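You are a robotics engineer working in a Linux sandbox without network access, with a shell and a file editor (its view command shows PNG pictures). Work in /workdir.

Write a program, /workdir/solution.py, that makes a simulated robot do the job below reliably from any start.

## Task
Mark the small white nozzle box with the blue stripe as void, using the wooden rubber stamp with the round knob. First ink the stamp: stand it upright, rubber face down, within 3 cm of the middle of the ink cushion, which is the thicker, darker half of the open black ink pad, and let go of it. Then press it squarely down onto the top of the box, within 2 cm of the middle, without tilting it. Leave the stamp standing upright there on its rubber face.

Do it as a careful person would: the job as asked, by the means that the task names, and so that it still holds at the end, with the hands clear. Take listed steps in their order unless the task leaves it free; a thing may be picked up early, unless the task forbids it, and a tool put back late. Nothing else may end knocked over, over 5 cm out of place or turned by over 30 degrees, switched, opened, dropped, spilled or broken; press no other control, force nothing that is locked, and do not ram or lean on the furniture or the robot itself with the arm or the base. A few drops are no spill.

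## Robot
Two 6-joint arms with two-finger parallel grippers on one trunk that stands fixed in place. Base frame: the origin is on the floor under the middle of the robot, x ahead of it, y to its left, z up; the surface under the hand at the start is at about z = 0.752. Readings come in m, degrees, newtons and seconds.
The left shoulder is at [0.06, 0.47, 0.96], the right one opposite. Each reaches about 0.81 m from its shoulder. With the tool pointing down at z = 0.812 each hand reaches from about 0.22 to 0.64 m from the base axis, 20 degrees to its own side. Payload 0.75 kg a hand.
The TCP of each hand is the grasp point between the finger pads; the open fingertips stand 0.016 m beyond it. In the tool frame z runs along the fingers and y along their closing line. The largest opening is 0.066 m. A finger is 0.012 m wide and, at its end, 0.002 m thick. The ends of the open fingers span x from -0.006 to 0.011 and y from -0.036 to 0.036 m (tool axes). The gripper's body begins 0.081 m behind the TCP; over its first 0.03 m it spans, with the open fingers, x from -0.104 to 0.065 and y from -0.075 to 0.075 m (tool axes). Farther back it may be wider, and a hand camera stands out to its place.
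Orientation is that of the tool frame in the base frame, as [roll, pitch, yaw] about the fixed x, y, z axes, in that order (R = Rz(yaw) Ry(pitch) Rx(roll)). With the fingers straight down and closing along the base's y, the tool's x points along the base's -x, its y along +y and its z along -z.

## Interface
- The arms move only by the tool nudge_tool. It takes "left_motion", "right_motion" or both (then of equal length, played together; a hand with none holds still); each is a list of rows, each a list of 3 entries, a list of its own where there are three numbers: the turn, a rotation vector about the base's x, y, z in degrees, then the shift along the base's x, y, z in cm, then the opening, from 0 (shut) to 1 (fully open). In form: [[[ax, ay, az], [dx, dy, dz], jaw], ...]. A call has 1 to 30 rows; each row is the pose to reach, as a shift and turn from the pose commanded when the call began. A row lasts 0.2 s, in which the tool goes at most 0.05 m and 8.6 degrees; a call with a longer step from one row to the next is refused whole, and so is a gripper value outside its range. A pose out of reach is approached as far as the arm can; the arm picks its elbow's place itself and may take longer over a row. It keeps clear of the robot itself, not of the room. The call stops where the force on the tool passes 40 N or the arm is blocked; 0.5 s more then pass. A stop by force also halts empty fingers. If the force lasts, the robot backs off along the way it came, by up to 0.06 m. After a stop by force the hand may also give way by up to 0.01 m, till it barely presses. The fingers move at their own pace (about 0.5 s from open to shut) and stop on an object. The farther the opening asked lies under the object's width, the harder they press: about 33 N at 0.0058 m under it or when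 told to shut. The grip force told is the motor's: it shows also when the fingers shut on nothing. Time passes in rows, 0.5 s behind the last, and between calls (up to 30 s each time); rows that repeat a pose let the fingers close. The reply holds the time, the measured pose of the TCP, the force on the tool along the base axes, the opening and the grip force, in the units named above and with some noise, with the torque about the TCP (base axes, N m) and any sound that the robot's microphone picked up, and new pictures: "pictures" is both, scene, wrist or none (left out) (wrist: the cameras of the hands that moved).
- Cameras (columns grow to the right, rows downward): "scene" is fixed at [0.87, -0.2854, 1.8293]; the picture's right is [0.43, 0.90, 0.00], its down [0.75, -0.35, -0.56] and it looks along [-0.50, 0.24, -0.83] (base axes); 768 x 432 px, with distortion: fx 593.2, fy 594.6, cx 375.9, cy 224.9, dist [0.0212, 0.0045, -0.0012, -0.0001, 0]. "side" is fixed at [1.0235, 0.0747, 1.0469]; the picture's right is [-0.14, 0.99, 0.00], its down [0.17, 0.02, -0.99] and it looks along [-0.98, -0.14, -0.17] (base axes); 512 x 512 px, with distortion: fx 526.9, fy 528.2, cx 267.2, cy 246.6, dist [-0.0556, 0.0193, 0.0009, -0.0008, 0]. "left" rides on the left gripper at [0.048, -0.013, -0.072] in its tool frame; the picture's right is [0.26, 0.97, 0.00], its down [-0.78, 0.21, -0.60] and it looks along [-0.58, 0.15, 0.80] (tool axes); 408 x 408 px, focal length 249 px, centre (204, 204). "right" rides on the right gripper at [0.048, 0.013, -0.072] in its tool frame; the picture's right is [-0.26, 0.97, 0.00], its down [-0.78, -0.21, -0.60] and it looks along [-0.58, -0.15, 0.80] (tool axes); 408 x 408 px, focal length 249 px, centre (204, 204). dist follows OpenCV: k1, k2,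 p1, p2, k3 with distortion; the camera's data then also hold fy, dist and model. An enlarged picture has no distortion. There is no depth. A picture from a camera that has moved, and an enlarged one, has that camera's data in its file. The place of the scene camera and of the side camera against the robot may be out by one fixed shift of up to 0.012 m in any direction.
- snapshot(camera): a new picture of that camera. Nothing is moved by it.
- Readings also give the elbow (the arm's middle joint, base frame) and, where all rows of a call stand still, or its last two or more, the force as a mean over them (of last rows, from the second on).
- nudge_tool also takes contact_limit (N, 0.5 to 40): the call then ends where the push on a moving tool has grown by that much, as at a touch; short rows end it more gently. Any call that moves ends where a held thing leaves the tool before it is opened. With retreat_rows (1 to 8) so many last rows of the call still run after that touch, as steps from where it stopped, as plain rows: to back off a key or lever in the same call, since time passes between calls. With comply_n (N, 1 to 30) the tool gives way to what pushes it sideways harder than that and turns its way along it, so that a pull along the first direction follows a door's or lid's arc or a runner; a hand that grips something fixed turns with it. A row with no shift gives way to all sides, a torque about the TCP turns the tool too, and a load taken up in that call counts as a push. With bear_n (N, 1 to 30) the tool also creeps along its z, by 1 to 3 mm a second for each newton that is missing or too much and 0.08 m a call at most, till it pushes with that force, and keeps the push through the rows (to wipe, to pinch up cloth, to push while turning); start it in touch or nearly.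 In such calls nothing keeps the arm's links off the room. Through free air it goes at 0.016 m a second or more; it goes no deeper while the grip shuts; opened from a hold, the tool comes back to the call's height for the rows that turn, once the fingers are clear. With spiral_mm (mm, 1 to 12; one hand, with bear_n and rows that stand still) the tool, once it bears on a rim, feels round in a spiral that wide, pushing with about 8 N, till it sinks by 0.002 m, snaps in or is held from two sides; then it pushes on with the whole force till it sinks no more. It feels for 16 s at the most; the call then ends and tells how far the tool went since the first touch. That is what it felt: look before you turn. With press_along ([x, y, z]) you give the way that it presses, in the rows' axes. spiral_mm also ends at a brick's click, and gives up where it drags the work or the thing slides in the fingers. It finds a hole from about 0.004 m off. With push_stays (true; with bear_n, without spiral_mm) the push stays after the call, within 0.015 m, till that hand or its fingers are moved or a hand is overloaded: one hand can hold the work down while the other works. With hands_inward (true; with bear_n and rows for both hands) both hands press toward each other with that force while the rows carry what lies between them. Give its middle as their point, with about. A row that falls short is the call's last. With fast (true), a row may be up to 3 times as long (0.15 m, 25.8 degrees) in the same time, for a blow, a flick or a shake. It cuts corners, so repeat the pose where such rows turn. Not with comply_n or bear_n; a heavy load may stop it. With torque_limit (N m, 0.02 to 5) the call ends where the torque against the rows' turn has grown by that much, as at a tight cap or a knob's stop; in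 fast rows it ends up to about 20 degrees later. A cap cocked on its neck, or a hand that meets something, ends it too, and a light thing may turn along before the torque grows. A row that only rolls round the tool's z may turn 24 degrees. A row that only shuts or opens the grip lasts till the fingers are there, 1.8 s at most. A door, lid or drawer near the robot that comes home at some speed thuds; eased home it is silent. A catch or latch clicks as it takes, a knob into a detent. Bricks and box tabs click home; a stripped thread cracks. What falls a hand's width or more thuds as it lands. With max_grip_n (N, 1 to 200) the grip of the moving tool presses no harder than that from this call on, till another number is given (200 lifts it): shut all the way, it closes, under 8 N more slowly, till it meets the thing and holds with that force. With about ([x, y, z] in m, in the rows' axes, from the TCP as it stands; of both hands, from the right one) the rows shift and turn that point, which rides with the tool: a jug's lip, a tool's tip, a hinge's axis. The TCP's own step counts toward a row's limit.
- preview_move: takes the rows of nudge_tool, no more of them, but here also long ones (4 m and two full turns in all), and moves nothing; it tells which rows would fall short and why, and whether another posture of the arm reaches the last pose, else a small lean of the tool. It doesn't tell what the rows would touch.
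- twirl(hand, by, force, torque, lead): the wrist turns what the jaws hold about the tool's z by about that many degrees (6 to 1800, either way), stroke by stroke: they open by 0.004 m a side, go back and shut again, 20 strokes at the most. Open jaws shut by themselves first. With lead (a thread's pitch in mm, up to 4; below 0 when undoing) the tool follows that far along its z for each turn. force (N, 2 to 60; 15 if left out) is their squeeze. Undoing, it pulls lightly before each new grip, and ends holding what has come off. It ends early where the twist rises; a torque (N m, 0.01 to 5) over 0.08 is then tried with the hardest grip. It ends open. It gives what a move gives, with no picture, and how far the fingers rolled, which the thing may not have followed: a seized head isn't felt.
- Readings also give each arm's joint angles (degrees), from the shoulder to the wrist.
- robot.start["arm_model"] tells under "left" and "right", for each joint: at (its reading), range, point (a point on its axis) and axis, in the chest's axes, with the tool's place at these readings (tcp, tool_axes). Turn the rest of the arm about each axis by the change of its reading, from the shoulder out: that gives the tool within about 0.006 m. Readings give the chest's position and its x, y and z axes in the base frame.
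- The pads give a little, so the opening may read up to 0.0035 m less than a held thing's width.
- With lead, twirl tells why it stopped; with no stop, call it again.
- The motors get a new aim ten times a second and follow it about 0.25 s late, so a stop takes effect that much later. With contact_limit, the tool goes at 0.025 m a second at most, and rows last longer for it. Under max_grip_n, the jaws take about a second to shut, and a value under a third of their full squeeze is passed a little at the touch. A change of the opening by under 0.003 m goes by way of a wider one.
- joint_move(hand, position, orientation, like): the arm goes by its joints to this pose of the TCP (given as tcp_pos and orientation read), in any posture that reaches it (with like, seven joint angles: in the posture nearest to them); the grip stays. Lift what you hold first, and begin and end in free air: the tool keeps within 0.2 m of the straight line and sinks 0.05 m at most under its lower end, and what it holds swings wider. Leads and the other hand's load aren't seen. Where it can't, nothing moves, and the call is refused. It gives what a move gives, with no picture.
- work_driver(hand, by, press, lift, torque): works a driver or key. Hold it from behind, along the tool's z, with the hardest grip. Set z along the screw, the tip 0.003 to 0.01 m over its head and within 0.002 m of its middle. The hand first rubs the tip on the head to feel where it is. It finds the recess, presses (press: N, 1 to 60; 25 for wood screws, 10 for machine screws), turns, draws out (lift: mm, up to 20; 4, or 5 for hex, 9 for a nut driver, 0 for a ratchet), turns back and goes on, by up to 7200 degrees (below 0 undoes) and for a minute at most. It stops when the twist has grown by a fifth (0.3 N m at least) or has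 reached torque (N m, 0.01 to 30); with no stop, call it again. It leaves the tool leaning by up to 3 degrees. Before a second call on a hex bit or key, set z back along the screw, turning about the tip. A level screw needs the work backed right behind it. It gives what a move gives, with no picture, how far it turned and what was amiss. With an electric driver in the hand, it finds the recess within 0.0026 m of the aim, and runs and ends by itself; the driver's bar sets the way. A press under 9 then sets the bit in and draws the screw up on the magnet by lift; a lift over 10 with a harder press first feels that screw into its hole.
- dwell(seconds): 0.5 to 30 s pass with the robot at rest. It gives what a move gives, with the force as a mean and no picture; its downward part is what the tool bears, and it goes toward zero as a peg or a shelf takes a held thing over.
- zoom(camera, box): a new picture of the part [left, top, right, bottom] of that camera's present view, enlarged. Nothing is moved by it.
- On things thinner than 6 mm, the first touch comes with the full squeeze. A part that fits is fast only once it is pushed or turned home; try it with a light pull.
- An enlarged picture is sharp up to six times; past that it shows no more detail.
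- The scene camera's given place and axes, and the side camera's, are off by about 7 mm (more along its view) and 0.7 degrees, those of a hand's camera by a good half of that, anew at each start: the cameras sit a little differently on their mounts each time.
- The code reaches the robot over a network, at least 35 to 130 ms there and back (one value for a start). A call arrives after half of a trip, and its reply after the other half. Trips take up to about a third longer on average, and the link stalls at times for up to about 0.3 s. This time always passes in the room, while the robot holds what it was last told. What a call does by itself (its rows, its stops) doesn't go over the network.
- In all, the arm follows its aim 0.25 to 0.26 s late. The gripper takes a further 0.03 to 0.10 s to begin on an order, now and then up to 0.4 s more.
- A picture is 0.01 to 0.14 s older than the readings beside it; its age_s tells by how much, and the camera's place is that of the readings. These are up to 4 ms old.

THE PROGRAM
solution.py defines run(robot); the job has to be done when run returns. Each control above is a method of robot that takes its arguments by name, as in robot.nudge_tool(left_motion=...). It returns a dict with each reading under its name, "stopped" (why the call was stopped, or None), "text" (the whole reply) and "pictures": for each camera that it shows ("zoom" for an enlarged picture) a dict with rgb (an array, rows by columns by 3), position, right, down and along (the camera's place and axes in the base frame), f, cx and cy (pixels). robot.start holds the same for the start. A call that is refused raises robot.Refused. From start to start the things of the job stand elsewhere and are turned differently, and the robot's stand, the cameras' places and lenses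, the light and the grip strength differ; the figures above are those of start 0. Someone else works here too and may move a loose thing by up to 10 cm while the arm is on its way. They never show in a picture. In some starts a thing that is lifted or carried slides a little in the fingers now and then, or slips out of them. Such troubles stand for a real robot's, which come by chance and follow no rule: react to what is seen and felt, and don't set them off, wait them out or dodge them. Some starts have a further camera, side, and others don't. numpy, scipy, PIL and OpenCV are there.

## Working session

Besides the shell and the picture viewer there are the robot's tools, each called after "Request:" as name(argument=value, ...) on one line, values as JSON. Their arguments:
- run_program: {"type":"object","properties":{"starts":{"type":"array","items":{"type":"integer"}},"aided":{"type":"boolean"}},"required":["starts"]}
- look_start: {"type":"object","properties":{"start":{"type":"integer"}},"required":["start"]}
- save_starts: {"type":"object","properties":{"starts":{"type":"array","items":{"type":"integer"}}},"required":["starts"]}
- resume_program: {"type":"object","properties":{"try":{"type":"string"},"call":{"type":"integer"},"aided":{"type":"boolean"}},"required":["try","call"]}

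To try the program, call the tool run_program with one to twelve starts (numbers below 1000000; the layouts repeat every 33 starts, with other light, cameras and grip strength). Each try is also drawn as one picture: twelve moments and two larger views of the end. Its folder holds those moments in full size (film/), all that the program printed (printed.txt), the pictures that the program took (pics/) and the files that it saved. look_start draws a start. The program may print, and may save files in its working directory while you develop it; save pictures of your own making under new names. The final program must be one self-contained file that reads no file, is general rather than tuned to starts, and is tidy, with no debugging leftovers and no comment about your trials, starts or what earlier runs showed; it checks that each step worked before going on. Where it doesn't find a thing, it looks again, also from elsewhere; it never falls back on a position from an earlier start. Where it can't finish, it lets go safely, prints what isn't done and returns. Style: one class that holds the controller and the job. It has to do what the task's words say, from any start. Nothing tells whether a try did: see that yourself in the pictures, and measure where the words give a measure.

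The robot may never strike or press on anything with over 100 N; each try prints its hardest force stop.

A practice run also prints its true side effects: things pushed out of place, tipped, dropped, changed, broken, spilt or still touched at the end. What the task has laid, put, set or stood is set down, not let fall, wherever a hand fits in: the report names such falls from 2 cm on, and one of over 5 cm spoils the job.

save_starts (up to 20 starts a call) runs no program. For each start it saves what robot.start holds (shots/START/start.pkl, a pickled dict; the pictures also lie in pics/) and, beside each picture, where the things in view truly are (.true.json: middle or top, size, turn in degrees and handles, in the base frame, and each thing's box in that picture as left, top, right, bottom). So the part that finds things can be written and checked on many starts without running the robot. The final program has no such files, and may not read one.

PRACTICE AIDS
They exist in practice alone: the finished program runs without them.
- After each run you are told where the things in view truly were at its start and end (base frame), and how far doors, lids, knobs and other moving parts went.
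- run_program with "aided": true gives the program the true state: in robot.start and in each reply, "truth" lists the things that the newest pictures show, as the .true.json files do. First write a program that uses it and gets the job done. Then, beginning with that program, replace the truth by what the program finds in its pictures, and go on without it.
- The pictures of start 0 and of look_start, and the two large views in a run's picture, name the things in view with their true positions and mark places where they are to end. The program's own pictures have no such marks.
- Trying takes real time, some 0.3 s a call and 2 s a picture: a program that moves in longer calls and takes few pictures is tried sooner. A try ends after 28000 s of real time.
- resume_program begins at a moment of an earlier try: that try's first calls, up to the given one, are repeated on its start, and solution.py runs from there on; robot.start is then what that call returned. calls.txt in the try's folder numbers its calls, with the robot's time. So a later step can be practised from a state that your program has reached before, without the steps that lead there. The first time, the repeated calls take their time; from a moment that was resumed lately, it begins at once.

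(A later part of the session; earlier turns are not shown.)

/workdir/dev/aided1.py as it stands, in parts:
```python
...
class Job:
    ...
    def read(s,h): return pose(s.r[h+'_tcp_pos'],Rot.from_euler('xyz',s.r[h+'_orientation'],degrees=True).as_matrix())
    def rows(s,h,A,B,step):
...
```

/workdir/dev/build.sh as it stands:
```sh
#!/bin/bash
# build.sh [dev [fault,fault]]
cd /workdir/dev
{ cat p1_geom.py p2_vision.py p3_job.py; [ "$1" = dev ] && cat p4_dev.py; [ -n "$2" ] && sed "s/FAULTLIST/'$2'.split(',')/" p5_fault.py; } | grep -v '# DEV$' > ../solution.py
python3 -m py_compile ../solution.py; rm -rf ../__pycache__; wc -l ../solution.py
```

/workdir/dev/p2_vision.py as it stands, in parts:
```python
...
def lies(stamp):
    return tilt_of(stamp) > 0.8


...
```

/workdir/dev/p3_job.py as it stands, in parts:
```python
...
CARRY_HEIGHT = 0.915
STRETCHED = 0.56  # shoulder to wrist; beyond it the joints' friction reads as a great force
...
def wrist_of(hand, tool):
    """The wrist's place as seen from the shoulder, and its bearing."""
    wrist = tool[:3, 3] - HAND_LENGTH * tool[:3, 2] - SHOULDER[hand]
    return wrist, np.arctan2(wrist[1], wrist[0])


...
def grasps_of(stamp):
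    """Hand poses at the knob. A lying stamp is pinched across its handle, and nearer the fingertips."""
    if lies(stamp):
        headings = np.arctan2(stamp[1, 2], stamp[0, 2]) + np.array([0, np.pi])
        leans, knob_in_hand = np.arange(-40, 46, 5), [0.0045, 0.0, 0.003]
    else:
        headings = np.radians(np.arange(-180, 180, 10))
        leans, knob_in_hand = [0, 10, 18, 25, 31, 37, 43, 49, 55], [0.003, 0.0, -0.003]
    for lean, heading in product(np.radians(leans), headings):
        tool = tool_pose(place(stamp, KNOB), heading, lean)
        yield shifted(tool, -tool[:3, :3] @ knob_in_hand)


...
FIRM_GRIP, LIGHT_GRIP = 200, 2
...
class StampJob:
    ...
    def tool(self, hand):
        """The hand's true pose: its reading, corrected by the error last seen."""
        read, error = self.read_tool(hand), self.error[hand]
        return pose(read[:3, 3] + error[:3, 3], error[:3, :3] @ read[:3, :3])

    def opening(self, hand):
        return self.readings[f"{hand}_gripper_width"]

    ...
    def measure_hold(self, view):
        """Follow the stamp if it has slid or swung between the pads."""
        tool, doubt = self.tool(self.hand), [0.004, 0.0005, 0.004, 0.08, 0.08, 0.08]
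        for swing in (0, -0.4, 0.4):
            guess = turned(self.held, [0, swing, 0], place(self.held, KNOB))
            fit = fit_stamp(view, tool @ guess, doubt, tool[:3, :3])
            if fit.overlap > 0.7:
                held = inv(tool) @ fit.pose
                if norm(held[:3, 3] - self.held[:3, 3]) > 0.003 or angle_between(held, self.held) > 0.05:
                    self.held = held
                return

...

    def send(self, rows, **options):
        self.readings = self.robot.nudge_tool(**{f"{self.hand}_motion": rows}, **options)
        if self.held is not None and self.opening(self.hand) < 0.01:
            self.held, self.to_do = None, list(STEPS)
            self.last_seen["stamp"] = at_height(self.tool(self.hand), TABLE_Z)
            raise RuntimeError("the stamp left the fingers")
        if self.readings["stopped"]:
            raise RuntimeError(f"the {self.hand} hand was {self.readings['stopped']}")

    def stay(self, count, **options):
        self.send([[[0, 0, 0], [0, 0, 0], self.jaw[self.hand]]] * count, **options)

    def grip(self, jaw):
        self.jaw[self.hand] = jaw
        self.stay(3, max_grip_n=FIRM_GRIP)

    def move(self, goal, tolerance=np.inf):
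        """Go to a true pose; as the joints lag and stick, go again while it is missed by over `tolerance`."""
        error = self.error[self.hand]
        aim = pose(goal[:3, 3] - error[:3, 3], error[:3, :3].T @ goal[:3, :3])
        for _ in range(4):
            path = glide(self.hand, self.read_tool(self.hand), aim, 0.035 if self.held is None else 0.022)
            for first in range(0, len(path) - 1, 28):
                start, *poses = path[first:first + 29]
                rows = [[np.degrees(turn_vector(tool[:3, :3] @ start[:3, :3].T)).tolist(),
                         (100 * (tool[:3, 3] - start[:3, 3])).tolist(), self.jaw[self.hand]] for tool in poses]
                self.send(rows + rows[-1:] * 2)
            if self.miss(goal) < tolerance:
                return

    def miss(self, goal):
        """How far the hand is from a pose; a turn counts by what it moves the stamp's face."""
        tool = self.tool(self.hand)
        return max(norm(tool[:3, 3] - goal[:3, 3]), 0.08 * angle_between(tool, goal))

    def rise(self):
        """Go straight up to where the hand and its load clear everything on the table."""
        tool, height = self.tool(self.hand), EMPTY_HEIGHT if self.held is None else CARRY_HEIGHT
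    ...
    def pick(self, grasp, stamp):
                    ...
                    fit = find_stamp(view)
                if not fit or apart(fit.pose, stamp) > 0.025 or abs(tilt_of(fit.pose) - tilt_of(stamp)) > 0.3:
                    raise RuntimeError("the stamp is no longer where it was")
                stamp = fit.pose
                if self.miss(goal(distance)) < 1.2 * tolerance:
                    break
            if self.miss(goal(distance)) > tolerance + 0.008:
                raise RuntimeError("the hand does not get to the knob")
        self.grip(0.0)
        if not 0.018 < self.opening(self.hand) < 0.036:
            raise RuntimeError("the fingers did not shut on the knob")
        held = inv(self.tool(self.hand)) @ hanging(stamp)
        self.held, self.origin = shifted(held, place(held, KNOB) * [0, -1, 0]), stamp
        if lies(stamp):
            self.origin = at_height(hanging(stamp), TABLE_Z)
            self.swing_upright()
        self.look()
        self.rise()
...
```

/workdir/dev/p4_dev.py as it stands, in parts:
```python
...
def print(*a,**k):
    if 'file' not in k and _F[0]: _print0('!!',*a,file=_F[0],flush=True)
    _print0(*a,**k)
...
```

```bash
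cd /workdir; cat dev/p4_dev.py dev/p5_fault.py; cat dev/fs.sh; ls runs | tail -20; grep -rh "stopped\|Setback" runs/01[67]*/printed.txt | sort | uniq -c | sort -rn | head -20
```

```text
from p3_job import *  # DEV
import pickle as _pk, time as _tm, traceback as _tb
_LOG=[]; _F=[None]; _T={}; _N=[0]
def _say(*a): print(*a,file=_F[0],flush=True)
def _r(x,k=1000): return str(np.round(np.asarray(x,float)*k).astype(int).tolist()).replace(', ',',')
def _p(P): return f"{_r(P[:3,3])} y{np.degrees(yaw_of(P)):.0f} t{np.degrees(tilt_of(P)):.1f}"
def _tr(r):
    for t in r.get('truth',[]): _T['cushion' if 'top' in t and t['name']=='ink pad' else t['name']]=t
def _ts(n):
    t=_T.get(n)
    return '' if not t else f" TRUE {_r(t.get('top') or t['centre'])} y{t['yaw']} t{t.get('tilt')}"
class _Bot:
    def __init__(s,r): s._r=r; s.start=r.start; s.Refused=r.Refused; _tr(r.start)
    def __getattr__(s,n):
        def f(**k):
            r=getattr(s._r,n)(**k); _N[0]+=1; _tr(r); h='left' if 'left_motion' in k else 'right'
            if n=='nudge_tool':
                rows=k[h+'_motion']; extra=[l for l in r['text'].split('\n') if not l.startswith(('left','right','time','chest','pictures','truth','stops so','stopped'))]
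                _say(f"  #{_N[0]} t{r['time_s']} {h[0]} n{len(rows)} d{_r(rows[-1][1],10)} -> {_r(r[h+'_tcp_pos'])} F{_r(r[h+'_ft_force'],1)} w{r[h+'_gripper_width']*1000:.1f} g{r[h+'_finger_force']:.0f}",r['stopped'] or '',extra or '',{a:b for a,b in k.items() if 'motion' not in a and a!='pictures'} or '')
            else: _say(f"  #{_N[0]} {n} {k}")
            return r
        return f
def _wrapf(name,fmt):
    f=globals()[name]
    def g(*a,**k):
        t=_tm.process_time(); r=f(*a,**k); m=fmt(r,*a)
        if m: _say('   ',name,m,f"({_tm.process_time()-t:.1f}s)")
        return r
    globals()[name]=g
_IN=[0]
def _fs(r,*a): return None if _IN[0] else f"{_p(r.pose)} ov{r.overlap:.2f} sh{r.shown:.2f}"+_ts('rubber stamp')
_find0=find_stamp
def find_stamp(*a):
    _IN[0]=1; r=_find0(*a); _IN[0]=0; return r
_wrapf('fit_stamp',_fs); _wrapf('find_stamp',lambda r,*a:_fs(r) if r else 'None')
_wrapf('find_flat',lambda r,th,v,m,h,*a:f"{th.name[-3:]} h{np.max(h):.2f} {_p(r.pose)} m{r.merit:.1f} sh{r.shown:.2f}"+_ts('cushion' if th is PAD else 'nozzle box'))
_wrapf('best_grasp',lambda r,*a:'None' if not r else f"{r.hand} head{np.degrees(yaw_of(r.tool)):.0f} lean{np.degrees(r.lean):.0f} to {_p(a[1])}")
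def _wrapm(name):
    f=getattr(StampJob,name)
    def g(s,*a,**k):
        if name not in('wrist_view','scene_view'): _say(name.upper(),*[x.name for x in a if hasattr(x,'name')])
        r=f(s,*a,**k)
        if name in('wrist_view','scene_view'):
            h=a[0] if a else 'scene'; import copy; v=copy.copy(r); v.clear=r.clear.copy(); v.n=_N[0]; v.cam=h; v.T=dict(_T); v.held=s.held; v.tool=s.tool(h) if a else None; _LOG.append(v)
            if a: _say(f"    view{len(_LOG)-1} {h[0]} grid {r.grid.count if r.grid else None} err {_r(s.error[h][:3,3])} {_r(turn_vector(s.error[h][:3,:3]),57.3)}")
            else: _say(f"    view{len(_LOG)-1} scene {r.rgb.shape}")
        return r
    setattr(StampJob,name,g)
for _m in dir(StampJob):
    if _m in('wrist_view','scene_view','seek_flat','seek_stamp','pick','hover','press','let_go','stamp_on','advance','relay','find_again','free_spots','lower_here','swing_upright','set_down'): _wrapm(_m)
_print0=print
def print(*a,**k):
    if 'file' not in k and _F[0]: _print0('!!',*a,file=_F[0],flush=True)
    _print0(*a,**k)
_run0=run
def run(robot):
    _F[0]=open('trace.txt','w'); _LOG.clear(); _N[0]=0; _T.clear(); t=_tm.process_time()
    try: _run0(_Bot(robot))
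    except Exception as e: _say(_tb.format_exc()); print('EXC',repr(e))
    finally: _pk.dump(_LOG,open('views.pkl','wb')); print('calls',_N[0],'views',len(_LOG),'cpu',round(_tm.process_time()-t))
# dev only: emulated troubles
_FAULTS=FAULTLIST
_run1=run
def run(robot):
    rs=np.random.RandomState(int(1e4*sum(abs(np.array(robot.start['left_tcp_pos']+robot.start['right_tcp_pos']))))%99991)
    kind=_FAULTS[rs.randint(len(_FAULTS))]; which=rs.randint(2); left=[1]; _print0('FAULT',kind,which)
    def off(P,lo=.03,hi=.1):
        a=rs.uniform(0,7); d=rs.uniform(lo,hi)*np.array([np.cos(a),np.sin(a),0]); Q=spun(shifted(P,d),rs.uniform(-.3,.3)); Q[0,3]=max(Q[0,3],.22); print('emulated stale by',_r(Q[:3,3]-P[:3,3])); return Q
    def due(s):
        if left[0] and 2-len(s.to_do)==which: left[0]=0; return True
    O={n:getattr(StampJob,n) for n in('send','stamp_on','pick','find_again')}
    def send(s,rows,**k):
        if kind in('drop','topple') and s.held is not None and np.hypot(*rows[-1][1][:2])>6 and len(rows)>6 and due(s):
            if kind=='drop':
                i=rs.randint(2,len(rows)-3); rows=[[r[0],r[1],1.0 if i<=j<i+3 else 0.0] for j,r in enumerate(rows)]+[rows[-1]]*(2 if len(rows)<29 else 0)
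            else:
                i=rs.randint(len(rows)//3,len(rows)//2+1); O['send'](s,rows[:i]); a=rs.uniform(0,7); v=35*np.array([np.cos(a),np.sin(a),0])
                R=[[(v*j/6).tolist(),[0,0,-j*.5],0.0] for j in range(1,7)]; rows=R+[R[-1]]*2+[[R[-1][0],R[-1][1],1.0]]*4+[[R[-1][0],[0,0,2],1.0],[R[-1][0],[0,0,5],1.0]]+[[R[-1][0],[0,0,5],0.0]]*4
        O['send'](s,rows,**k)
    def stamp_on(s,thing,spot):
        if kind=='moved' and due(s): spot=s.last_seen[thing.name]=off(spot)
        O['stamp_on'](s,thing,spot)
    def find_again(s,thing,spot):
        r=O['find_again'](s,thing,spot)
        if kind=='late' and due(s): r=s.last_seen[thing.name]=off(r,.02)
        return r
    def pick(s,grasp,stamp):
        if kind=='stale' and due(s):
            q=s.last_seen['stamp']=off(stamp,.015); g=s.plan(q,level_pose(.33,0,TABLE_Z,0)); grasp,stamp=(g,q) if g else (grasp,stamp)
        O['pick'](s,grasp,stamp)
    for n,f in dict(send=send,stamp_on=stamp_on,pick=pick,find_again=find_again).items(): setattr(StampJob,n,f)
    try: _run1(robot)
    finally:
        for n in O: setattr(StampJob,n,O[n])
#!/bin/bash
for d in /workdir/runs/$1_*; do echo "== $d"; grep "^!!\|^SWING\|^RELAY" $d/trace.txt | cut -c1-150 | uniq -c; done
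012_start133
012_start134
012_start135
013_start135
014_start0
014_start3
015_start132
015_start133
015_start135
015_start137
016_start132
016_start137
016_start138
016_start140
016_start141
016_start142
017_start141
017_start142
017_start143
017_start145
     15 Setback: the hands cannot bring the stamp to the ink cushion
     10 Setback: the stamp left the fingers
      6 Setback: the fingers did not shut on the knob
      1 Setback: the right hand was stopped in row 8 (right hand): the force on the tool passed its limit at 40 N (the readings are from after the stop); the commanded pose is now the measured one
      1 Setback: the right hand was stopped in row 3 (right hand): the force on the tool passed its limit at 40 N (the readings are from after the stop); the commanded pose is now the measured one
      1 Setback: the right hand was stopped in row 15 (right hand): the force on the tool passed its limit at 40 N (the readings are from after the stop); the commanded pose is now the measured one
      1 Setback: the right hand was stopped in row 1 (right hand): the force on the tool passed its limit at 40 N (the readings are from after the stop); the commanded pose is now the measured one
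```

```bash
cd /workdir; grep -n -B6 -A3 "passed its limit" runs/017_start145/trace.txt | cut -c1-220 | head -70; echo ....; grep -n -B8 -A3 "passed its limit" runs/01[67]_start14[0-3]/trace.txt runs/016_start13*/trace.txt| cut -c1-240 | head -40
```

```text
115-    view18 r grid None err [-6,11,-7] [3,-1,1]
116-    fit_stamp [221,84,786] y-78 t7.8 ov0.93 sh0.87 TRUE [214,78,826] y-77.0 t8 (0.6s)
117-  #63 t146.6 r n7 d[0,0,71] -> [214,70,938] F[-4,-11,-4] w27.9 g21   
118-  #64 t147.9 r n4 d[-1,-5,-16] -> [212,64,915] F[10,32,4] w27.9 g20   
119-STAMP_ON ink cushion
120-FIND_AGAIN ink cushion
121:  #65 t149.0 r n30 d[166,-257,6] -> [214,58,914] F[-10,-36,-6] w27.9 g21 stopped in row 3 (right hand): the force on the tool passed its limit at 40 N (the readings are from after the stop); the commanded pose is now
122:!! Setback: the right hand was stopped in row 3 (right hand): the force on the tool passed its limit at 40 N (the readings are from after the stop); the commanded pose is now the measured one
123-ADVANCE
124-SET_DOWN
125-HOVER
126:  #66 t152.6 r n30 d[6,21,8] -> [201,66,897] F[-8,-28,-6] w27.8 g21 stopped in row 15 (right hand): the force on the tool passed its limit at 40 N (the readings are from after the stop); the commanded pose is now the
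127:!! Setback: the right hand was stopped in row 15 (right hand): the force on the tool passed its limit at 40 N (the readings are from after the stop); the commanded pose is now the measured one
128-ADVANCE
129-SET_DOWN
130-HOVER
131-  #67 t153.9 r n4 d[0,0,26] -> [201,67,924] F[-9,-31,-8] w27.8 g20   
132:  #68 t156.0 r n25 d[28,8,-1] -> [198,71,905] F[-8,-29,-7] w27.8 g20 stopped in row 8 (right hand): the force on the tool passed its limit at 40 N (the readings are from after the stop); the commanded pose is now the
133:!! Setback: the right hand was stopped in row 8 (right hand): the force on the tool passed its limit at 40 N (the readings are from after the stop); the commanded pose is now the measured one
134-ADVANCE
135-SET_DOWN
136-HOVER
....
runs/017_start141/trace.txt-165-  #75 t185.8 r n6 d[1,0,-74] -> [305,-214,809] F[2,4,6] w65.5 g0   
runs/017_start141/trace.txt-166-  #76 t186.6 r n1 d[0,0,0] -> [305,-215,809] F[1,4,6] w65.5 g0   
runs/017_start141/trace.txt-167-    view27 r grid 29 err [-5,-3,-1] [-2,1,4]
runs/017_start141/trace.txt-168-    fit_stamp [354,-199,765] y132 t90.8 ov0.87 sh1.00 TRUE [322,-211,768] y-70.0 t89 (0.5s)
runs/017_start141/trace.txt-169-  #77 t188.8 r n4 d[1,0,-41] -> [306,-215,768] F[2,1,11] w65.8 g1   
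runs/017_start141/trace.txt-170-  #78 t189.5 r n1 d[0,0,0] -> [306,-215,768] F[2,1,9] w65.8 g1   
runs/017_start141/trace.txt-171-    view28 r grid None err [-5,-3,-1] [-2,1,4]
runs/017_start141/trace.txt-172-    fit_stamp [354,-199,765] y-137 t89.7 ov0.85 sh1.00 TRUE [322,-211,768] y-70.0 t89 (0.4s)
runs/017_start141/trace.txt:173:  #79 t191.1 r n3 d[0,0,0] -> [307,-220,767] F[-2,-2,-1] w33.4 g0 stopped in row 1 (right hand): the force on the tool passed its limit at 40 N (the readings are from after the stop); the commanded pose is no
runs/017_start141/trace.txt:174:!! Setback: the right hand was stopped in row 1 (right hand): the force on the tool passed its limit at 40 N (the readings are from after the stop); the commanded pose is now the measured one
runs/017_start141/trace.txt-175-ADVANCE
runs/017_start141/trace.txt-176-LET_GO
runs/017_start141/trace.txt-177-  #80 t192.5 r n3 d[0,0,0] -> [307,-220,768] F[-2,-2,0] w66.0 g0   {'max_grip_n': 200}
```

```bash
cd /workdir; python3 - <<'E'
p='dev/p3_job.py'; s=open(p).read()
def rep(a,b):
    global s
    assert s.count(a)==1,(a,s.count(a)); s=s.replace(a,b)
rep('''    def send(self, rows, **options):
        self.readings''','''    def send(self, rows, **options):
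        """Play rows. A stop is a setback, unless the arm is stretched out in the air and feels only friction."""
        self.readings''')
rep('''        if self.readings["stopped"]:
            raise RuntimeError(f"the {self.hand} hand was {self.readings['stopped']}")
''','''        tool = self.tool(self.hand)
        stretched = tool[2, 3] > CARRY_HEIGHT - 0.035 and norm(wrist_of(self.hand, tool)[0]) > STRETCHED
        if self.readings["stopped"] and not stretched:
            raise RuntimeError(f"the {self.hand} hand was {self.readings['stopped']}")
''')
rep('''    def grip(self, jaw):
        self.jaw[self.hand] = jaw
        self.stay(3, max_grip_n=FIRM_GRIP)
''','''    def grip(self, jaw, force=FIRM_GRIP):
        self.jaw[self.hand] = jaw
        self.stay(3 if force == FIRM_GRIP else 10, max_grip_n=force)
''')
rep('''                self.send(rows + rows[-1:] * 2)
            if self.miss(goal) < tolerance:
                return
''','''                self.send(rows + rows[-1:] * 2)
                if self.readings["stopped"]:
                    break
            if not self.readings["stopped"] and self.miss(goal) < tolerance:
                return
        if self.readings["stopped"]:
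            raise RuntimeError(f"the {self.hand} arm is stuck at full stretch")
''')
rep('''        self.grip(0.0)
        if not 0.018 < self.opening(self.hand) < 0.036:''','''        for force in (LIGHT_GRIP, 5 * LIGHT_GRIP) if lies(stamp) else (FIRM_GRIP,):
            if self.opening(self.hand) > 0.036:
                self.grip(0.0, force)
        if not 0.018 < self.opening(self.hand) < 0.036:''')
rep("[0.0045, 0.0, 0.003]","[0.0045, 0.0, 0.006]")
rep("for swing in (0, -0.4, 0.4):","for swing in (0, -0.4, 0.4, -0.8, 0.8):")
open(p,'w').write(s)
E
dev/build.sh dev; python3 -c "
for s in (100030+0,):pass
print([(s,s%33) for s in (172,177,183,169+33,181,500000,500001)])"
```

```text
1177 ../solution.py
[(172, 7), (177, 12), (183, 18), (202, 4), (181, 16), (500000, 17), (500001, 18)]
```

Request:
run_program(starts=[33004,165007,297012,660016,990018,9913])

```text
start 33004: the program ran to its end; ended at 260 s after 107 calls; force stops 0; side effects: none; picture: runs/018_start33004/film.png
truly, at the start (base frame, m): rubber stamp middle [0.313, 0.189, 0.791], turned -90.0 degrees; ink pad top [0.53, -0.071, 0.766], turned 52.0 degrees; nozzle box middle [0.411, -0.289, 0.777], turned -75.0 degrees; probe switch middle [0.39, 0.22, 0.789], turned to -0.0 degrees (shut 0.0, open 60.0); laser height probe middle [0.446, 0.22, 0.767], turned 0.0 degrees; ink pad middle [0.502, -0.048, 0.76], turned 52.0 degrees; pendant enabling button middle [0.605, 0.395, 0.796], slid to -0.0 (shut 0.0, open 0.003); pendant stop button middle [0.661, 0.371, 0.836], slid to 0.0 (shut 0.0, open 0.006)
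truly, at the end (base frame, m): rubber stamp middle [0.415, -0.29, 0.841], turned -75.0 degrees; ink pad top [0.531, -0.07, 0.766], turned 52.0 degrees; nozzle box middle [0.411, -0.289, 0.777], turned -75.0 degrees; probe switch middle [0.39, 0.22, 0.789], turned to -0.0 degrees (shut 0.0, open 60.0); CLEAR key middle [0.536, 0.551, 0.812], slid to -0.0 (shut 0.0, open 0.002); GAS key middle [0.553, 0.529, 0.812], slid to -0.0 (shut 0.0, open 0.002); HOLD key middle [0.571, 0.506, 0.812], slid to -0.0 (shut 0.0, open 0.002); RUN key middle [0.589, 0.484, 0.812], slid to -0.0 (shut 0.0, open 0.002); HOME key middle [0.559, 0.569, 0.812], slid to -0.0 (shut 0.0, open 0.002); laser height probe middle [0.446, 0.22, 0.767], turned 0.0 degrees; DEL key middle [0.576, 0.547, 0.812], slid to -0.0 (shut 0.0, open 0.002); REC key middle [0.594, 0.524, 0.812], slid to -0.0 (shut 0.0, open 0.002); SPEED key middle [0.611, 0.502, 0.812], slid to -0.0 (shut 0.0, open 0.002); pendant enabling button middle [0.605, 0.395, 0.796], slid to -0.0 (shut 0.0, open 0.003); Z plus key middle [0.582, 0.587, 0.812], slid to -0.0 (shut 0.0, open 0.002); Y plus key middle [0.599, 0.564, 0.812], slid to -0.0 (shut 0.0, open 0.002)
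truly, parts that move: probe switch turns from 0 (shut) to 60 (open) degrees: -0 at the start, -0 to -0 on the way, -0 at the end; pendant enabling button slides from 0 (shut) to 3 (open) mm: -0 at the start, -0 to -0 on the way, -0 at the end; pendant stop button slides from 0 (shut) to 6 (open) mm: 0 at the start, 0 to 0 on the way, 0 at the end; CLEAR key slides from 0 (shut) to 2 (open) mm: -0 at the start, -0 to -0 on the way, -0 at the end; GAS key slides from 0 (shut) to 2 (open) mm: -0 at the start, -0 to -0 on the way, -0 at the end; HOLD key slides from 0 (shut) to 2 (open) mm: -0 at the start, -0 to -0 on the way, -0 at the end; RUN key slides from 0 (shut) to 2 (open) mm: -0 at the start, -0 to -0 on the way, -0 at the end; HOME key slides from 0 (shut) to 2 (open) mm: -0 at the start, -0 to -0 on the way, -0 at the end
calls 107 views 38 cpu 56

start 165007: the program ran to its end; ended at 217 s after 81 calls; force stops 0; side effects: none; picture: runs/018_start165007/film.png
truly, at the start (base frame, m): rubber stamp middle [0.576, 0.029, 0.791], turned -90.0 degrees; ink pad top [0.447, -0.022, 0.766], turned -168.0 degrees; nozzle box middle [0.53, -0.267, 0.777], turned -16.0 degrees; HOME key middle [0.459, 0.569, 0.812], slid to -0.0 (shut 0.0, open 0.002); CLEAR key middle [0.436, 0.551, 0.812], slid to -0.0 (shut 0.0, open 0.002); Z plus key middle [0.482, 0.587, 0.812], slid to -0.0 (shut 0.0, open 0.002); Z minus key middle [0.504, 0.605, 0.812], slid to -0.0 (shut 0.0, open 0.002); DEL key middle [0.476, 0.547, 0.812], slid to -0.0 (shut 0.0, open 0.002); GAS key middle [0.453, 0.529, 0.812], slid to -0.0 (shut 0.0, open 0.002); Y plus key middle [0.499, 0.564, 0.812], slid to -0.0 (shut 0.0, open 0.002); Y minus key middle [0.522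, 0.582, 0.812], slid to -0.0 (shut 0.0, open 0.002); REC key middle [0.494, 0.524, 0.812], slid to -0.0 (shut 0.0, open 0.002); HOLD key middle [0.471, 0.506, 0.812], slid to -0.0 (shut 0.0, open 0.002); X plus key middle [0.517, 0.542, 0.812], slid to -0.0 (shut 0.0, open 0.002); X minus key middle [0.54, 0.56, 0.812], slid to -0.0 (shut 0.0, open 0.002); SPEED key middle [0.511, 0.502, 0.812], slid to -0.0 (shut 0.0, open 0.002)
truly, at the end (base frame, m): rubber stamp middle [0.531, -0.265, 0.841], turned 175.0 degrees; ink pad top [0.447, -0.022, 0.766], turned -168.0 degrees; nozzle box middle [0.53, -0.267, 0.777], turned -16.0 degrees; GAS key middle [0.453, 0.529, 0.812], slid to -0.0 (shut 0.0, open 0.002); CLEAR key middle [0.436, 0.551, 0.812], slid to -0.0 (shut 0.0, open 0.002); HOLD key middle [0.471, 0.506, 0.812], slid to -0.0 (shut 0.0, open 0.002); RUN key middle [0.489, 0.484, 0.812], slid to -0.0 (shut 0.0, open 0.002); DEL key middle [0.476, 0.547, 0.812], slid to -0.0 (shut 0.0, open 0.002); HOME key middle [0.459, 0.569, 0.812], slid to -0.0 (shut 0.0, open 0.002); REC key middle [0.494, 0.524, 0.812], slid to -0.0 (shut 0.0, open 0.002); SPEED key middle [0.511, 0.502, 0.812], slid to -0.0 (shut 0.0, open 0.002); pendant enabling button middle [0.505, 0.395, 0.796], slid to -0.0 (shut 0.0, open 0.003); Y plus key middle [0.499, 0.564, 0.812], slid to -0.0 (shut 0.0, open 0.002); Z plus key middle [0.482, 0.587, 0.812], slid to -0.0 (shut 0.0, open 0.002); pendant stop button middle [0.561, 0.371, 0.836], slid to 0.0 (shut 0.0, open 0.006); X plus key middle [0.517, 0.542, 0.812], slid to -0.0 (shut 0.0, open 0.002)
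truly, parts that move: HOME key slides from 0 (shut) to 2 (open) mm: -0 at the start, -0 to -0 on the way, -0 at the end; CLEAR key slides from 0 (shut) to 2 (open) mm: -0 at the start, -0 to -0 on the way, -0 at the end; Z plus key slides from 0 (shut) to 2 (open) mm: -0 at the start, -0 to -0 on the way, -0 at the end; Z minus key slides from 0 (shut) to 2 (open) mm: -0 at the start, -0 to -0 on the way, -0 at the end; DEL key slides from 0 (shut) to 2 (open) mm: -0 at the start, -0 to -0 on the way, -0 at the end; GAS key slides from 0 (shut) to 2 (open) mm: -0 at the start, -0 to -0 on the way, -0 at the end; Y plus key slides from 0 (shut) to 2 (open) mm: -0 at the start, -0 to -0 on the way, -0 at the end; Y minus key slides from 0 (shut) to 2 (open) mm: -0 at the start, -0 to -0 on the way, -0 at the end
calls 81 views 29 cpu 57

start 297012: the program ran to its end; ended at 213 s after 80 calls; force stops 0; side effects: none; picture: runs/018_start297012/film.png
truly, at the start (base frame, m): rubber stamp middle [0.301, 0.033, 0.791], turned -90.0 degrees; ink pad top [0.444, 0.099, 0.766], turned 169.0 degrees; nozzle box middle [0.397, -0.279, 0.777], turned -84.0 degrees; ink pad middle [0.437, 0.064, 0.76], turned 169.0 degrees; probe switch middle [0.351, 0.27, 0.789], turned to -0.0 degrees (shut 0.0, open 60.0); laser height probe middle [0.407, 0.27, 0.767], turned 0.0 degrees; clear spatter guard middle [0.667, -0.35, 0.787], turned -90.0 degrees; pendant stop button middle [0.561, 0.421, 0.836], slid to 0.0 (shut 0.0, open 0.006); pendant enabling button middle [0.505, 0.445, 0.796], slid to -0.0 (shut 0.0, open 0.003)
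truly, at the end (base frame, m): rubber stamp middle [0.396, -0.274, 0.841], turned 94.0 degrees; ink pad top [0.444, 0.099, 0.766], turned 169.0 degrees; nozzle box middle [0.397, -0.279, 0.777], turned -84.0 degrees; probe switch middle [0.351, 0.27, 0.789], turned to -0.0 degrees (shut 0.0, open 60.0); HOLD key middle [0.471, 0.556, 0.812], slid to -0.0 (shut 0.0, open 0.002); RUN key middle [0.489, 0.534, 0.812], slid to -0.0 (shut 0.0, open 0.002); pendant enabling button middle [0.505, 0.445, 0.796], slid to -0.0 (shut 0.0, open 0.003); GAS key middle [0.453, 0.579, 0.812], slid to -0.0 (shut 0.0, open 0.002); CLEAR key middle [0.436, 0.601, 0.812], slid to -0.0 (shut 0.0, open 0.002); laser height probe middle [0.407, 0.27, 0.767], turned 0.0 degrees; pendant stop button middle [0.561, 0.421, 0.836], slid to 0.0 (shut 0.0, open 0.006); REC key middle [0.494, 0.574, 0.812], slid to -0.0 (shut 0.0, open 0.002); SPEED key middle [0.511, 0.552, 0.812], slid to -0.0 (shut 0.0, open 0.002); DEL key middle [0.476, 0.597, 0.812], slid to -0.0 (shut 0.0, open 0.002); HOME key middle [0.459, 0.619, 0.812], slid to -0.0 (shut 0.0, open 0.002); X plus key middle [0.517, 0.592, 0.812], slid to -0.0 (shut 0.0, open 0.002)
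truly, parts that move: probe switch turns from 0 (shut) to 60 (open) degrees: -0 at the start, -0 to -0 on the way, -0 at the end; pendant stop button slides from 0 (shut) to 6 (open) mm: 0 at the start, 0 to 0 on the way, 0 at the end; pendant enabling button slides from 0 (shut) to 3 (open) mm: -0 at the start, -0 to -0 on the way, -0 at the end; HOLD key slides from 0 (shut) to 2 (open) mm: -0 at the start, -0 to -0 on the way, -0 at the end; RUN key slides from 0 (shut) to 2 (open) mm: -0 at the start, -0 to -0 on the way, -0 at the end; GAS key slides from 0 (shut) to 2 (open) mm: -0 at the start, -0 to -0 on the way, -0 at the end; CLEAR key slides from 0 (shut) to 2 (open) mm: -0 at the start, -0 to -0 on the way, -0 at the end; REC key slides from 0 (shut) to 2 (open) mm: -0 at the start, -0 to -0 on the way, -0 at the end
calls 80 views 27 cpu 52

start 660016: the program ran to its end; ended at 203 s after 82 calls; force stops 0; side effects: none; picture: runs/018_start660016/film.png
truly, at the start (base frame, m): rubber stamp middle [0.339, 0.198, 0.791], turned -90.0 degrees; ink pad top [0.499, -0.023, 0.766], turned -37.0 degrees; nozzle box middle [0.416, -0.146, 0.777], turned -169.0 degrees; probe switch middle [0.418, 0.27, 0.789], turned to -0.0 degrees (shut 0.0, open 60.0); laser height probe middle [0.474, 0.27, 0.767], turned 0.0 degrees; ink pad middle [0.521, 0.006, 0.76], turned -37.0 degrees; pendant stop button middle [0.611, 0.421, 0.836], slid to 0.0 (shut 0.0, open 0.006); pendant enabling button middle [0.555, 0.445, 0.796], slid to -0.0 (shut 0.0, open 0.003); RUN key middle [0.539, 0.534, 0.812], slid to -0.0 (shut 0.0, open 0.002)
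truly, at the end (base frame, m): rubber stamp middle [0.417, -0.145, 0.841], turned -180.0 degrees; ink pad top [0.499, -0.023, 0.766], turned -37.0 degrees; nozzle box middle [0.416, -0.146, 0.777], turned -169.0 degrees; probe switch middle [0.418, 0.27, 0.789], turned to -0.0 degrees (shut 0.0, open 60.0); GAS key middle [0.503, 0.579, 0.812], slid to -0.0 (shut 0.0, open 0.002); HOLD key middle [0.521, 0.556, 0.812], slid to -0.0 (shut 0.0, open 0.002); CLEAR key middle [0.486, 0.601, 0.812], slid to -0.0 (shut 0.0, open 0.002); RUN key middle [0.539, 0.534, 0.812], slid to -0.0 (shut 0.0, open 0.002); pendant enabling button middle [0.555, 0.445, 0.796], slid to -0.0 (shut 0.0, open 0.003); laser height probe middle [0.474, 0.27, 0.767], turned 0.0 degrees; pendant stop button middle [0.611, 0.421, 0.836], slid to 0.0 (shut 0.0, open 0.006); DEL key middle [0.526, 0.597, 0.812], slid to -0.0 (shut 0.0, open 0.002); REC key middle [0.544, 0.574, 0.812], slid to -0.0 (shut 0.0, open 0.002); SPEED key middle [0.561, 0.552, 0.812], slid to -0.0 (shut 0.0, open 0.002); teach pendant middle [0.556, 0.588, 0.785], turned -142.0 degrees
truly, parts that move: probe switch turns from 0 (shut) to 60 (open) degrees: -0 at the start, -0 to -0 on the way, -0 at the end; pendant stop button slides from 0 (shut) to 6 (open) mm: 0 at the start, 0 to 0 on the way, 0 at the end; pendant enabling button slides from 0 (shut) to 3 (open) mm: -0 at the start, -0 to -0 on the way, -0 at the end; RUN key slides from 0 (shut) to 2 (open) mm: -0 at the start, -0 to -0 on the way, -0 at the end; GAS key slides from 0 (shut) to 2 (open) mm: -0 at the start, -0 to -0 on the way, -0 at the end; HOLD key slides from 0 (shut) to 2 (open) mm: -0 at the start, -0 to -0 on the way, -0 at the end;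 CLEAR key slides from 0 (shut) to 2 (open) mm: -0 at the start, -0 to -0 on the way, -0 at the end; DEL key slides from 0 (shut) to 2 (open) mm: -0 at the start, -0 to -0 on the way, -0 at the end
calls 82 views 28 cpu 57

start 990018: the program ran to its end; ended at 224 s after 80 calls; force stops 0; side effects: none; picture: runs/018_start990018/film.png
truly, at the start (base frame, m): rubber stamp middle [0.399, 0.079, 0.791], turned -90.0 degrees; ink pad top [0.615, -0.041, 0.766], turned 143.0 degrees; nozzle box middle [0.417, -0.201, 0.777], turned -149.0 degrees; ink pad middle [0.593, -0.07, 0.76], turned 143.0 degrees; probe switch middle [0.575, 0.22, 0.789], turned to -0.0 degrees (shut 0.0, open 60.0)
truly, at the end (base frame, m): rubber stamp middle [0.419, -0.199, 0.841], turned -147.0 degrees; ink pad top [0.615, -0.041, 0.766], turned 143.0 degrees; nozzle box middle [0.417, -0.201, 0.777], turned -149.0 degrees; probe switch middle [0.575, 0.22, 0.789], turned to -0.0 degrees (shut 0.0, open 60.0)
truly, parts that move: probe switch turns from 0 (shut) to 60 (open) degrees: -0 at the start, -0 to -0 on the way, -0 at the end; pendant enabling button slides from 0 (shut) to 3 (open) mm: -0 at the start, -0 to -0 on the way, -0 at the end; vise jaw slides from -70 (shut) to 36 (open) mm: 0 at the start, 0 to 0 on the way, 0 at the end; vise screw turns from 0 (shut) to 360 (open) degrees: 0 at the start, 0 to 0 on the way, 0 at the end; GAS key slides from 0 (shut) to 2 (open) mm: -0 at the start, -0 to -0 on the way, -0 at the end; CLEAR key slides from 0 (shut) to 2 (open) mm: -0 at the start, -0 to -0 on the way, -0 at the end; HOLD key slides from 0 (shut) to 2 (open) mm: -0 at the start, -0 to -0 on the way, -0 at the end; RUN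 key slides from 0 (shut) to 2 (open) mm: -0 at the start, -0 to -0 on the way, -0 at the end
calls 80 views 29 cpu 68

start 9913: the program ran to its end; ended at 311 s after 130 calls; force stops 0; side effects: none; picture: runs/018_start9913/film.png
truly, at the start (base frame, m): rubber stamp middle [0.27, 0.142, 0.791], turned -90.0 degrees; ink pad top [0.378, -0.079, 0.766], turned 110.0 degrees; nozzle box middle [0.21, -0.271, 0.777], turned -88.0 degrees; probe switch middle [0.244, 0.22, 0.789], turned to -0.0 degrees (shut 0.0, open 60.0); laser height probe middle [0.3, 0.22, 0.767], turned 0.0 degrees; ink pad middle [0.344, -0.091, 0.76], turned 110.0 degrees; clear spatter guard middle [0.667, -0.4, 0.787], turned -90.0 degrees; pendant stop button middle [0.56, 0.371, 0.836], slid to 0.0 (shut 0.0, open 0.006); pendant enabling button middle [0.505, 0.395, 0.796], slid to -0.0 (shut 0.0, open 0.003)
truly, at the end (base frame, m): rubber stamp middle [0.212, -0.271, 0.841], turned -90.0 degrees; ink pad top [0.378, -0.078, 0.766], turned 110.0 degrees; nozzle box middle [0.21, -0.271, 0.777], turned -88.0 degrees; GAS key middle [0.453, 0.529, 0.812], slid to -0.0 (shut 0.0, open 0.002); CLEAR key middle [0.436, 0.551, 0.812], slid to -0.0 (shut 0.0, open 0.002); HOLD key middle [0.471, 0.506, 0.812], slid to -0.0 (shut 0.0, open 0.002); RUN key middle [0.488, 0.484, 0.812], slid to -0.0 (shut 0.0, open 0.002); DEL key middle [0.476, 0.547, 0.812], slid to -0.0 (shut 0.0, open 0.002); HOME key middle [0.459, 0.569, 0.812], slid to -0.0 (shut 0.0, open 0.002); REC key middle [0.494, 0.524, 0.812], slid to -0.0 (shut 0.0, open 0.002); pendant enabling button middle [0.505, 0.395, 0.796], slid to -0.0 (shut 0.0, open 0.003); SPEED key middle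 [0.511, 0.502, 0.812], slid to -0.0 (shut 0.0, open 0.002); probe switch middle [0.244, 0.22, 0.789], turned to -0.0 degrees (shut 0.0, open 60.0); pendant stop button middle [0.56, 0.371, 0.836], slid to 0.0 (shut 0.0, open 0.006); Y plus key middle [0.499, 0.565, 0.812], slid to -0.0 (shut 0.0, open 0.002); Z plus key middle [0.481, 0.587, 0.812], slid to -0.0 (shut 0.0, open 0.002)
truly, parts that move: probe switch turns from 0 (shut) to 60 (open) degrees: -0 at the start, -0 to -0 on the way, -0 at the end; pendant stop button slides from 0 (shut) to 6 (open) mm: 0 at the start, 0 to 0 on the way, 0 at the end; pendant enabling button slides from 0 (shut) to 3 (open) mm: -0 at the start, -0 to -0 on the way, -0 at the end; GAS key slides from 0 (shut) to 2 (open) mm: -0 at the start, -0 to -0 on the way, -0 at the end; CLEAR key slides from 0 (shut) to 2 (open) mm: -0 at the start, -0 to -0 on the way, -0 at the end; HOLD key slides from 0 (shut) to 2 (open) mm: -0 at the start, -0 to -0 on the way, -0 at the end; RUN key slides from 0 (shut) to 2 (open) mm: -0 at the start, -0 to -0 on the way, -0 at the end; DEL key slides from 0 (shut) to 2 (open) mm: -0 at the start, -0 to -0 on the way, -0 at the end
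Setback: the nozzle box was not seen past the stamp
calls 130 views 51 cpu 90
```

```bash
cd /workdir; dev/fs.sh 018; for d in runs/018_*; do echo $d; grep -h "best_grasp" $d/trace.txt | cut -c1-80 | head -8; done; cut -c1-170 runs/018_start9913/trace.txt | sed -n 100,200p
```

```text
== /workdir/runs/018_start165007
      1 RELAY
      1 !! calls 81 views 29 cpu 57
== /workdir/runs/018_start297012
      1 !! calls 80 views 27 cpu 52
== /workdir/runs/018_start33004
      1 RELAY
      1 !! calls 107 views 38 cpu 56
== /workdir/runs/018_start660016
      1 !! calls 82 views 28 cpu 57
== /workdir/runs/018_start990018
      1 RELAY
      1 !! calls 80 views 29 cpu 68
== /workdir/runs/018_start9913
      1 !! Setback: the nozzle box was not seen past the stamp
      1 !! calls 130 views 51 cpu 90
runs/018_start165007
    best_grasp left head-40 lean43 to [447,-29,766] y-170 t0.0 (0.2s)
    best_grasp left head-40 lean43 to [321,11,752] y-0 t0.0 (0.4s)
    best_grasp right head50 lean18 to [447,-29,766] y-170 t0.0 (1.7s)
    best_grasp left head-40 lean43 to [321,-39,752] y-0 t0.0 (0.4s)
    best_grasp right head50 lean18 to [447,-29,766] y-170 t0.0 (1.5s)
    best_grasp left head-40 lean43 to [371,61,752] y-0 t0.0 (0.4s)
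    best_grasp right head60 lean25 to [447,-29,766] y-170 t0.0 (1.5s)
    best_grasp right head40 lean49 to [421,-239,752] y-0 t0.0 (0.3s)
runs/018_start297012
    best_grasp left head-90 lean10 to [447,103,766] y170 t0.0 (1.4s)
    best_grasp right head50 lean43 to [399,-278,802] y-85 t0.0 (1.5s)
runs/018_start33004
    best_grasp right head70 lean49 to [534,-65,766] y50 t0.0 (0.6s)
    best_grasp left head30 lean18 to [377,-25,752] y-0 t0.0 (0.8s)
    best_grasp right head-0 lean25 to [534,-65,766] y50 t0.0 (0.7s)
    best_grasp right head-0 lean25 to [534,-65,766] y50 t0.0 (1.3s)
    best_grasp right head40 lean25 to [414,-284,802] y-75 t0.0 (0.4s)
runs/018_start660016
    best_grasp left head80 lean37 to [501,-26,766] y-35 t0.0 (1.2s)
    best_grasp right head40 lean25 to [417,-149,802] y-170 t0.0 (0.8s)
runs/018_start990018
    best_grasp right head20 lean49 to [612,-41,766] y145 t0.0 (1.4s)
    best_grasp left head-10 lean10 to [320,19,752] y-0 t0.0 (1.0s)
    best_grasp right head80 lean43 to [612,-41,766] y145 t0.0 (2.0s)
    best_grasp left head-0 lean18 to [320,-31,752] y-0 t0.0 (1.6s)
    best_grasp right head100 lean43 to [612,-41,766] y145 t0.0 (2.0s)
    best_grasp left head20 lean18 to [370,-31,752] y-0 t0.0 (1.1s)
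    best_grasp right head80 lean43 to [612,-41,766] y145 t0.0 (1.3s)
    best_grasp left head-10 lean0 to [270,19,752] y-0 t0.0 (0.6s)
runs/018_start9913
    best_grasp left head-80 lean25 to [378,-77,766] y110 t0.0 (0.9s)
    best_grasp right head50 lean0 to [366,-86,802] y110 t0.0 (0.4s)
    best_grasp right head30 lean0 to [207,-271,802] y-90 t0.0 (0.3s)
  #45 zoom {'camera': 'scene', 'box': [125, 93, 768, 432]}
    view16 scene (435, 768, 3)
    find_stamp [369,-77,752] y109 t0.4 ov0.88 sh1.00 (2.0s)
    find_flat box h0.50 [375,-98,802] y110 t0.0 m6.2 sh0.51 (2.9s)
  #46 t116.6 r n14 d[-8,258,-89] -> [299,-172,973] F[2,1,8] w66.1 g0   
  #47 t117.4 r n1 d[0,0,0] -> [299,-172,972] F[2,0,8] w66.1 g0   
    view17 r grid 92 err [-8,11,2] [3,-1,1]
    find_stamp [382,-84,765] y110 t0.2 ov0.90 sh1.00 (1.7s)
    find_flat box h0.15 [297,-119,802] y-70 t0.0 m4.6 sh0.48 (0.8s)
  #48 t123.1 r n8 d[-14,21,-14] -> [284,-153,953] F[-9,-13,-4] w66.1 g0   
  #49 t123.8 r n1 d[0,0,0] -> [284,-152,953] F[-9,-13,-4] w66.1 g0   
    view18 r grid 79 err [-7,11,-2] [3,-1,1]
    find_stamp [383,-84,766] y109 t0.2 ov0.89 sh1.00 (1.6s)
    find_flat box h0.15 [357,-92,802] y110 t0.0 m3.3 sh0.48 (0.9s)
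  #50 t128.6 r n5 d[60,29,10] -> [341,-121,962] F[-12,-14,-4] w66.1 g0   
  #51 t129.4 r n1 d[0,0,0] -> [341,-121,962] F[-11,-14,-4] w66.1 g0   
    view19 r grid 89 err [-7,10,-3] [3,-1,1]
    find_stamp [382,-85,766] y109 t0.1 ov0.90 sh1.00 (1.6s)
    find_flat box h0.15 [366,-86,802] y110 t0.0 m5.3 sh0.52 (0.8s)
SEEK_STAMP
  #52 t134.0 r n5 d[27,26,0] -> [370,-94,962] F[-16,-19,-6] w66.1 g0   
  #53 t134.8 r n1 d[0,0,0] -> [370,-94,962] F[-15,-17,-6] w66.1 g0   
    view20 r grid 101 err [-6,10,-5] [3,-1,1]
    find_stamp [382,-85,767] y110 t0.1 ov0.90 sh1.00 (1.5s)
    best_grasp right head50 lean0 to [366,-86,802] y110 t0.0 (0.4s)
PICK
  #54 t138.5 r n3 d[20,2,3] -> [388,-92,964] F[-18,-21,-6] w66.1 g0   
  #55 t139.9 r n4 d[2,0,-34] -> [392,-91,935] F[3,4,7] w66.1 g0   
  #56 t140.6 r n1 d[0,0,0] -> [392,-91,934] F[2,3,7] w66.1 g0   
    view21 r grid 94 err [-6,10,-5] [3,-1,1]
    fit_stamp [382,-85,768] y109 t0.2 ov0.90 sh1.00 (0.4s)
  #57 t143.2 r n5 d[-2,-1,-64] -> [391,-92,871] F[1,2,5] w66.1 g0   
  #58 t143.9 r n1 d[0,0,0] -> [390,-93,871] F[1,1,5] w66.1 g0   
    view22 r grid 82 err [-7,10,-4] [3,-1,1]
    fit_stamp [381,-85,768] y109 t0.2 ov0.91 sh1.00 (0.4s)
  #59 t146.4 r n4 d[-1,0,-40] -> [390,-93,831] F[4,2,6] w66.1 g0   
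  #60 t147.2 r n1 d[0,0,0] -> [390,-94,831] F[2,4,6] w66.1 g0   
    view23 r grid 55 err [-7,10,-4] [3,-1,1]
    fit_stamp [381,-85,767] y109 t0.2 ov0.91 sh1.00 (0.3s)
  #61 t149.4 r n3 d[0,0,0] -> [390,-93,830] F[4,6,7] w28.2 g34   {'max_grip_n': 200}
  #62 t150.2 r n1 d[0,0,0] -> [390,-93,830] F[4,6,7] w28.2 g33   
    view24 r grid 29 err [-6,9,-4] [3,-1,1]
    fit_stamp [383,-87,767] y110 t1.2 ov0.89 sh0.81 (0.4s)
  #63 t153.4 r n9 d[0,0,89] -> [388,-97,893] F[-2,-2,-10] w28.1 g33   
  #64 t154.8 r n4 d[3,4,26] -> [392,-92,919] F[-1,-2,-10] w28.1 g33   
STAMP_ON nozzle box
FIND_AGAIN nozzle box
  #65 t157.6 r n11 d[-119,18,0] -> [274,-73,927] F[12,20,0] w28.1 g33   
  #66 t158.3 r n1 d[0,0,0] -> [274,-73,927] F[12,19,-1] w28.1 g33   
    view25 r grid 32 err [-9,11,-5] [3,-1,1]
    fit_stamp [265,-64,863] y151 t2.0 ov0.89 sh0.81 (0.4s)
    find_flat box h0.01 [354,-86,802] y110 t0.0 m-11.2 sh0.95 (0.1s)
    find_flat box h0.13 [387,-152,802] y-155 t0.0 m3.2 sh0.12 (0.7s)
  #67 t162.2 r n8 d[71,-24,-7] -> [340,-95,934] F[-13,-15,-3] w28.1 g33   
  #68 t162.9 r n1 d[0,0,0] -> [340,-95,934] F[-13,-14,-4] w28.1 g34   
    view26 r grid 35 err [-9,9,-4] [2,-1,1]
    fit_stamp [334,-86,870] y165 t3.2 ov0.89 sh0.81 (0.4s)
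    find_flat box h0.01 [363,-86,802] y115 t0.0 m-2.0 sh0.46 (0.1s)
    find_flat box h0.13 [402,-170,802] y180 t0.0 m2.1 sh0.11 (0.5s)
  #69 t166.5 r n8 d[-65,50,-14] -> [278,-48,920] F[-9,-20,-4] w28.1 g32   
  #70 t167.3 r n1 d[0,0,0] -> [278,-47,920] F[-10,-19,-4] w28.1 g34   
    view27 r grid 20 err [-11,10,-6] [3,-1,1]
    fit_stamp [269,-40,855] y175 t0.9 ov0.91 sh0.81 (0.3s)
    find_flat box h0.01 [357,-83,802] y110 t0.0 m-4.2 sh0.49 (0.1s)
    find_flat box h0.13 [444,-11,802] y-105 t0.0 m1.4 sh0.11 (0.5s)
  #71 t173.6 r n23 d[28,52,1] -> [306,5,920] F[-5,-10,1] w28.1 g33   
  #72 t174.3 r n1 d[0,0,0] -> [306,5,919] F[-6,-10,1] w28.1 g33   
    view28 r grid 41 err [-8,10,-5] [3,-1,1]
    fit_stamp [296,12,855] y78 t1.9 ov0.90 sh0.81 (0.3s)
    find_flat box h0.01 [366,-74,802] y110 t0.0 m-10.7 sh0.58 (0.1s)
    find_flat box h0.13 [243,-104,802] y-65 t0.0 m1.6 sh0.31 (0.5s)
  #73 t180.3 r n21 d[-32,-171,1] -> [273,-165,914] F[10,16,-1] w28.1 g34   
  #74 t181.1 r n1 d[0,0,0] -> [273,-165,914] F[10,16,-2] w28.1 g33   
    view29 r grid None err [-9,9,-4] [2,-1,1]
    fit_stamp [265,-160,851] y165 t1.4 ov0.90 sh0.81 (0.2s)
    find_flat box h0.01 [360,-95,802] y110 t0.0 m-6.7 sh0.58 (0.1s)
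    find_flat box h0.13 [318,28,802] y-90 t0.0 m3.7 sh0.14 (0.5s)
!! Setback: the nozzle box was not seen past the stamp
ADVANCE
SET_DOWN
HOVER
  #75 t185.8 r n15 d[118,73,5] -> [391,-93,926] F[-17,-20,-5] w28.1 g33   
  #76 t187.7 r n7 d[1,1,-62] -> [394,-91,871] F[3,4,6] w28.1 g33   
  #77 t188.5 r n1 d[0,0,0] -> [394,-91,871] F[3,3,5] w28.1 g33   
    view30 r grid 43 err [-7,10,-4] [3,-1,1]
    fit_stamp [387,-83,808] y109 t2.1 ov0.89 sh0.80 (0.3s)
  #78 t190.7 r n5 d[-4,-2,-29] -> [390,-93,841] F[2,3,6] w28.1 g33   
  #79 t191.5 r n1 d[0,0,0] -> [390,-93,840] F[0,0,4] w28.1 g33   
    view31 r grid 34 err [-6,9,-4] [3,-1,1]
    fit_stamp [383,-86,778] y109 t1.3 ov0.89 sh0.80 (0.3s)
PRESS
  #80 t195.7 r n15 d[0,0,0] -> [391,-91,830] F[4,4,10] w28.1 g33   {'bear_n': 5, 'press_along': [0, 0, -1]}
  #81 t196.5 r n1 d[0,0,0] -> [391,-91,830] F[4,4,10] w28.1 g33   
    view32 r grid 29 err [-7,10,-4] [3,-1,1]
    fit_stamp [384,-84,768] y109 t1.7 ov0.88 sh0.81 (0.3s)
LET_GO
  #82 t198.4 r n3 d[0,0,0] -> [389,-93,825] F[-3,-7,3] w66.0 g0   {'max_grip_n': 200}
  #83 t200.2 r n6 d[1,0,70] -> [385,-98,871] F[-2,-1,-10] w66.0 g0   
  #84 t201.6 r n4 d[5,5,25] -> [390,-91,894] F[-1,-2,-9] w66.0 g0   
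  #85 t203.2 r n5 d[0,0,70] -> [394,-88,963] F[3,4,-8] w66.0 g0   
SEEK_FLAT nozzle box
```

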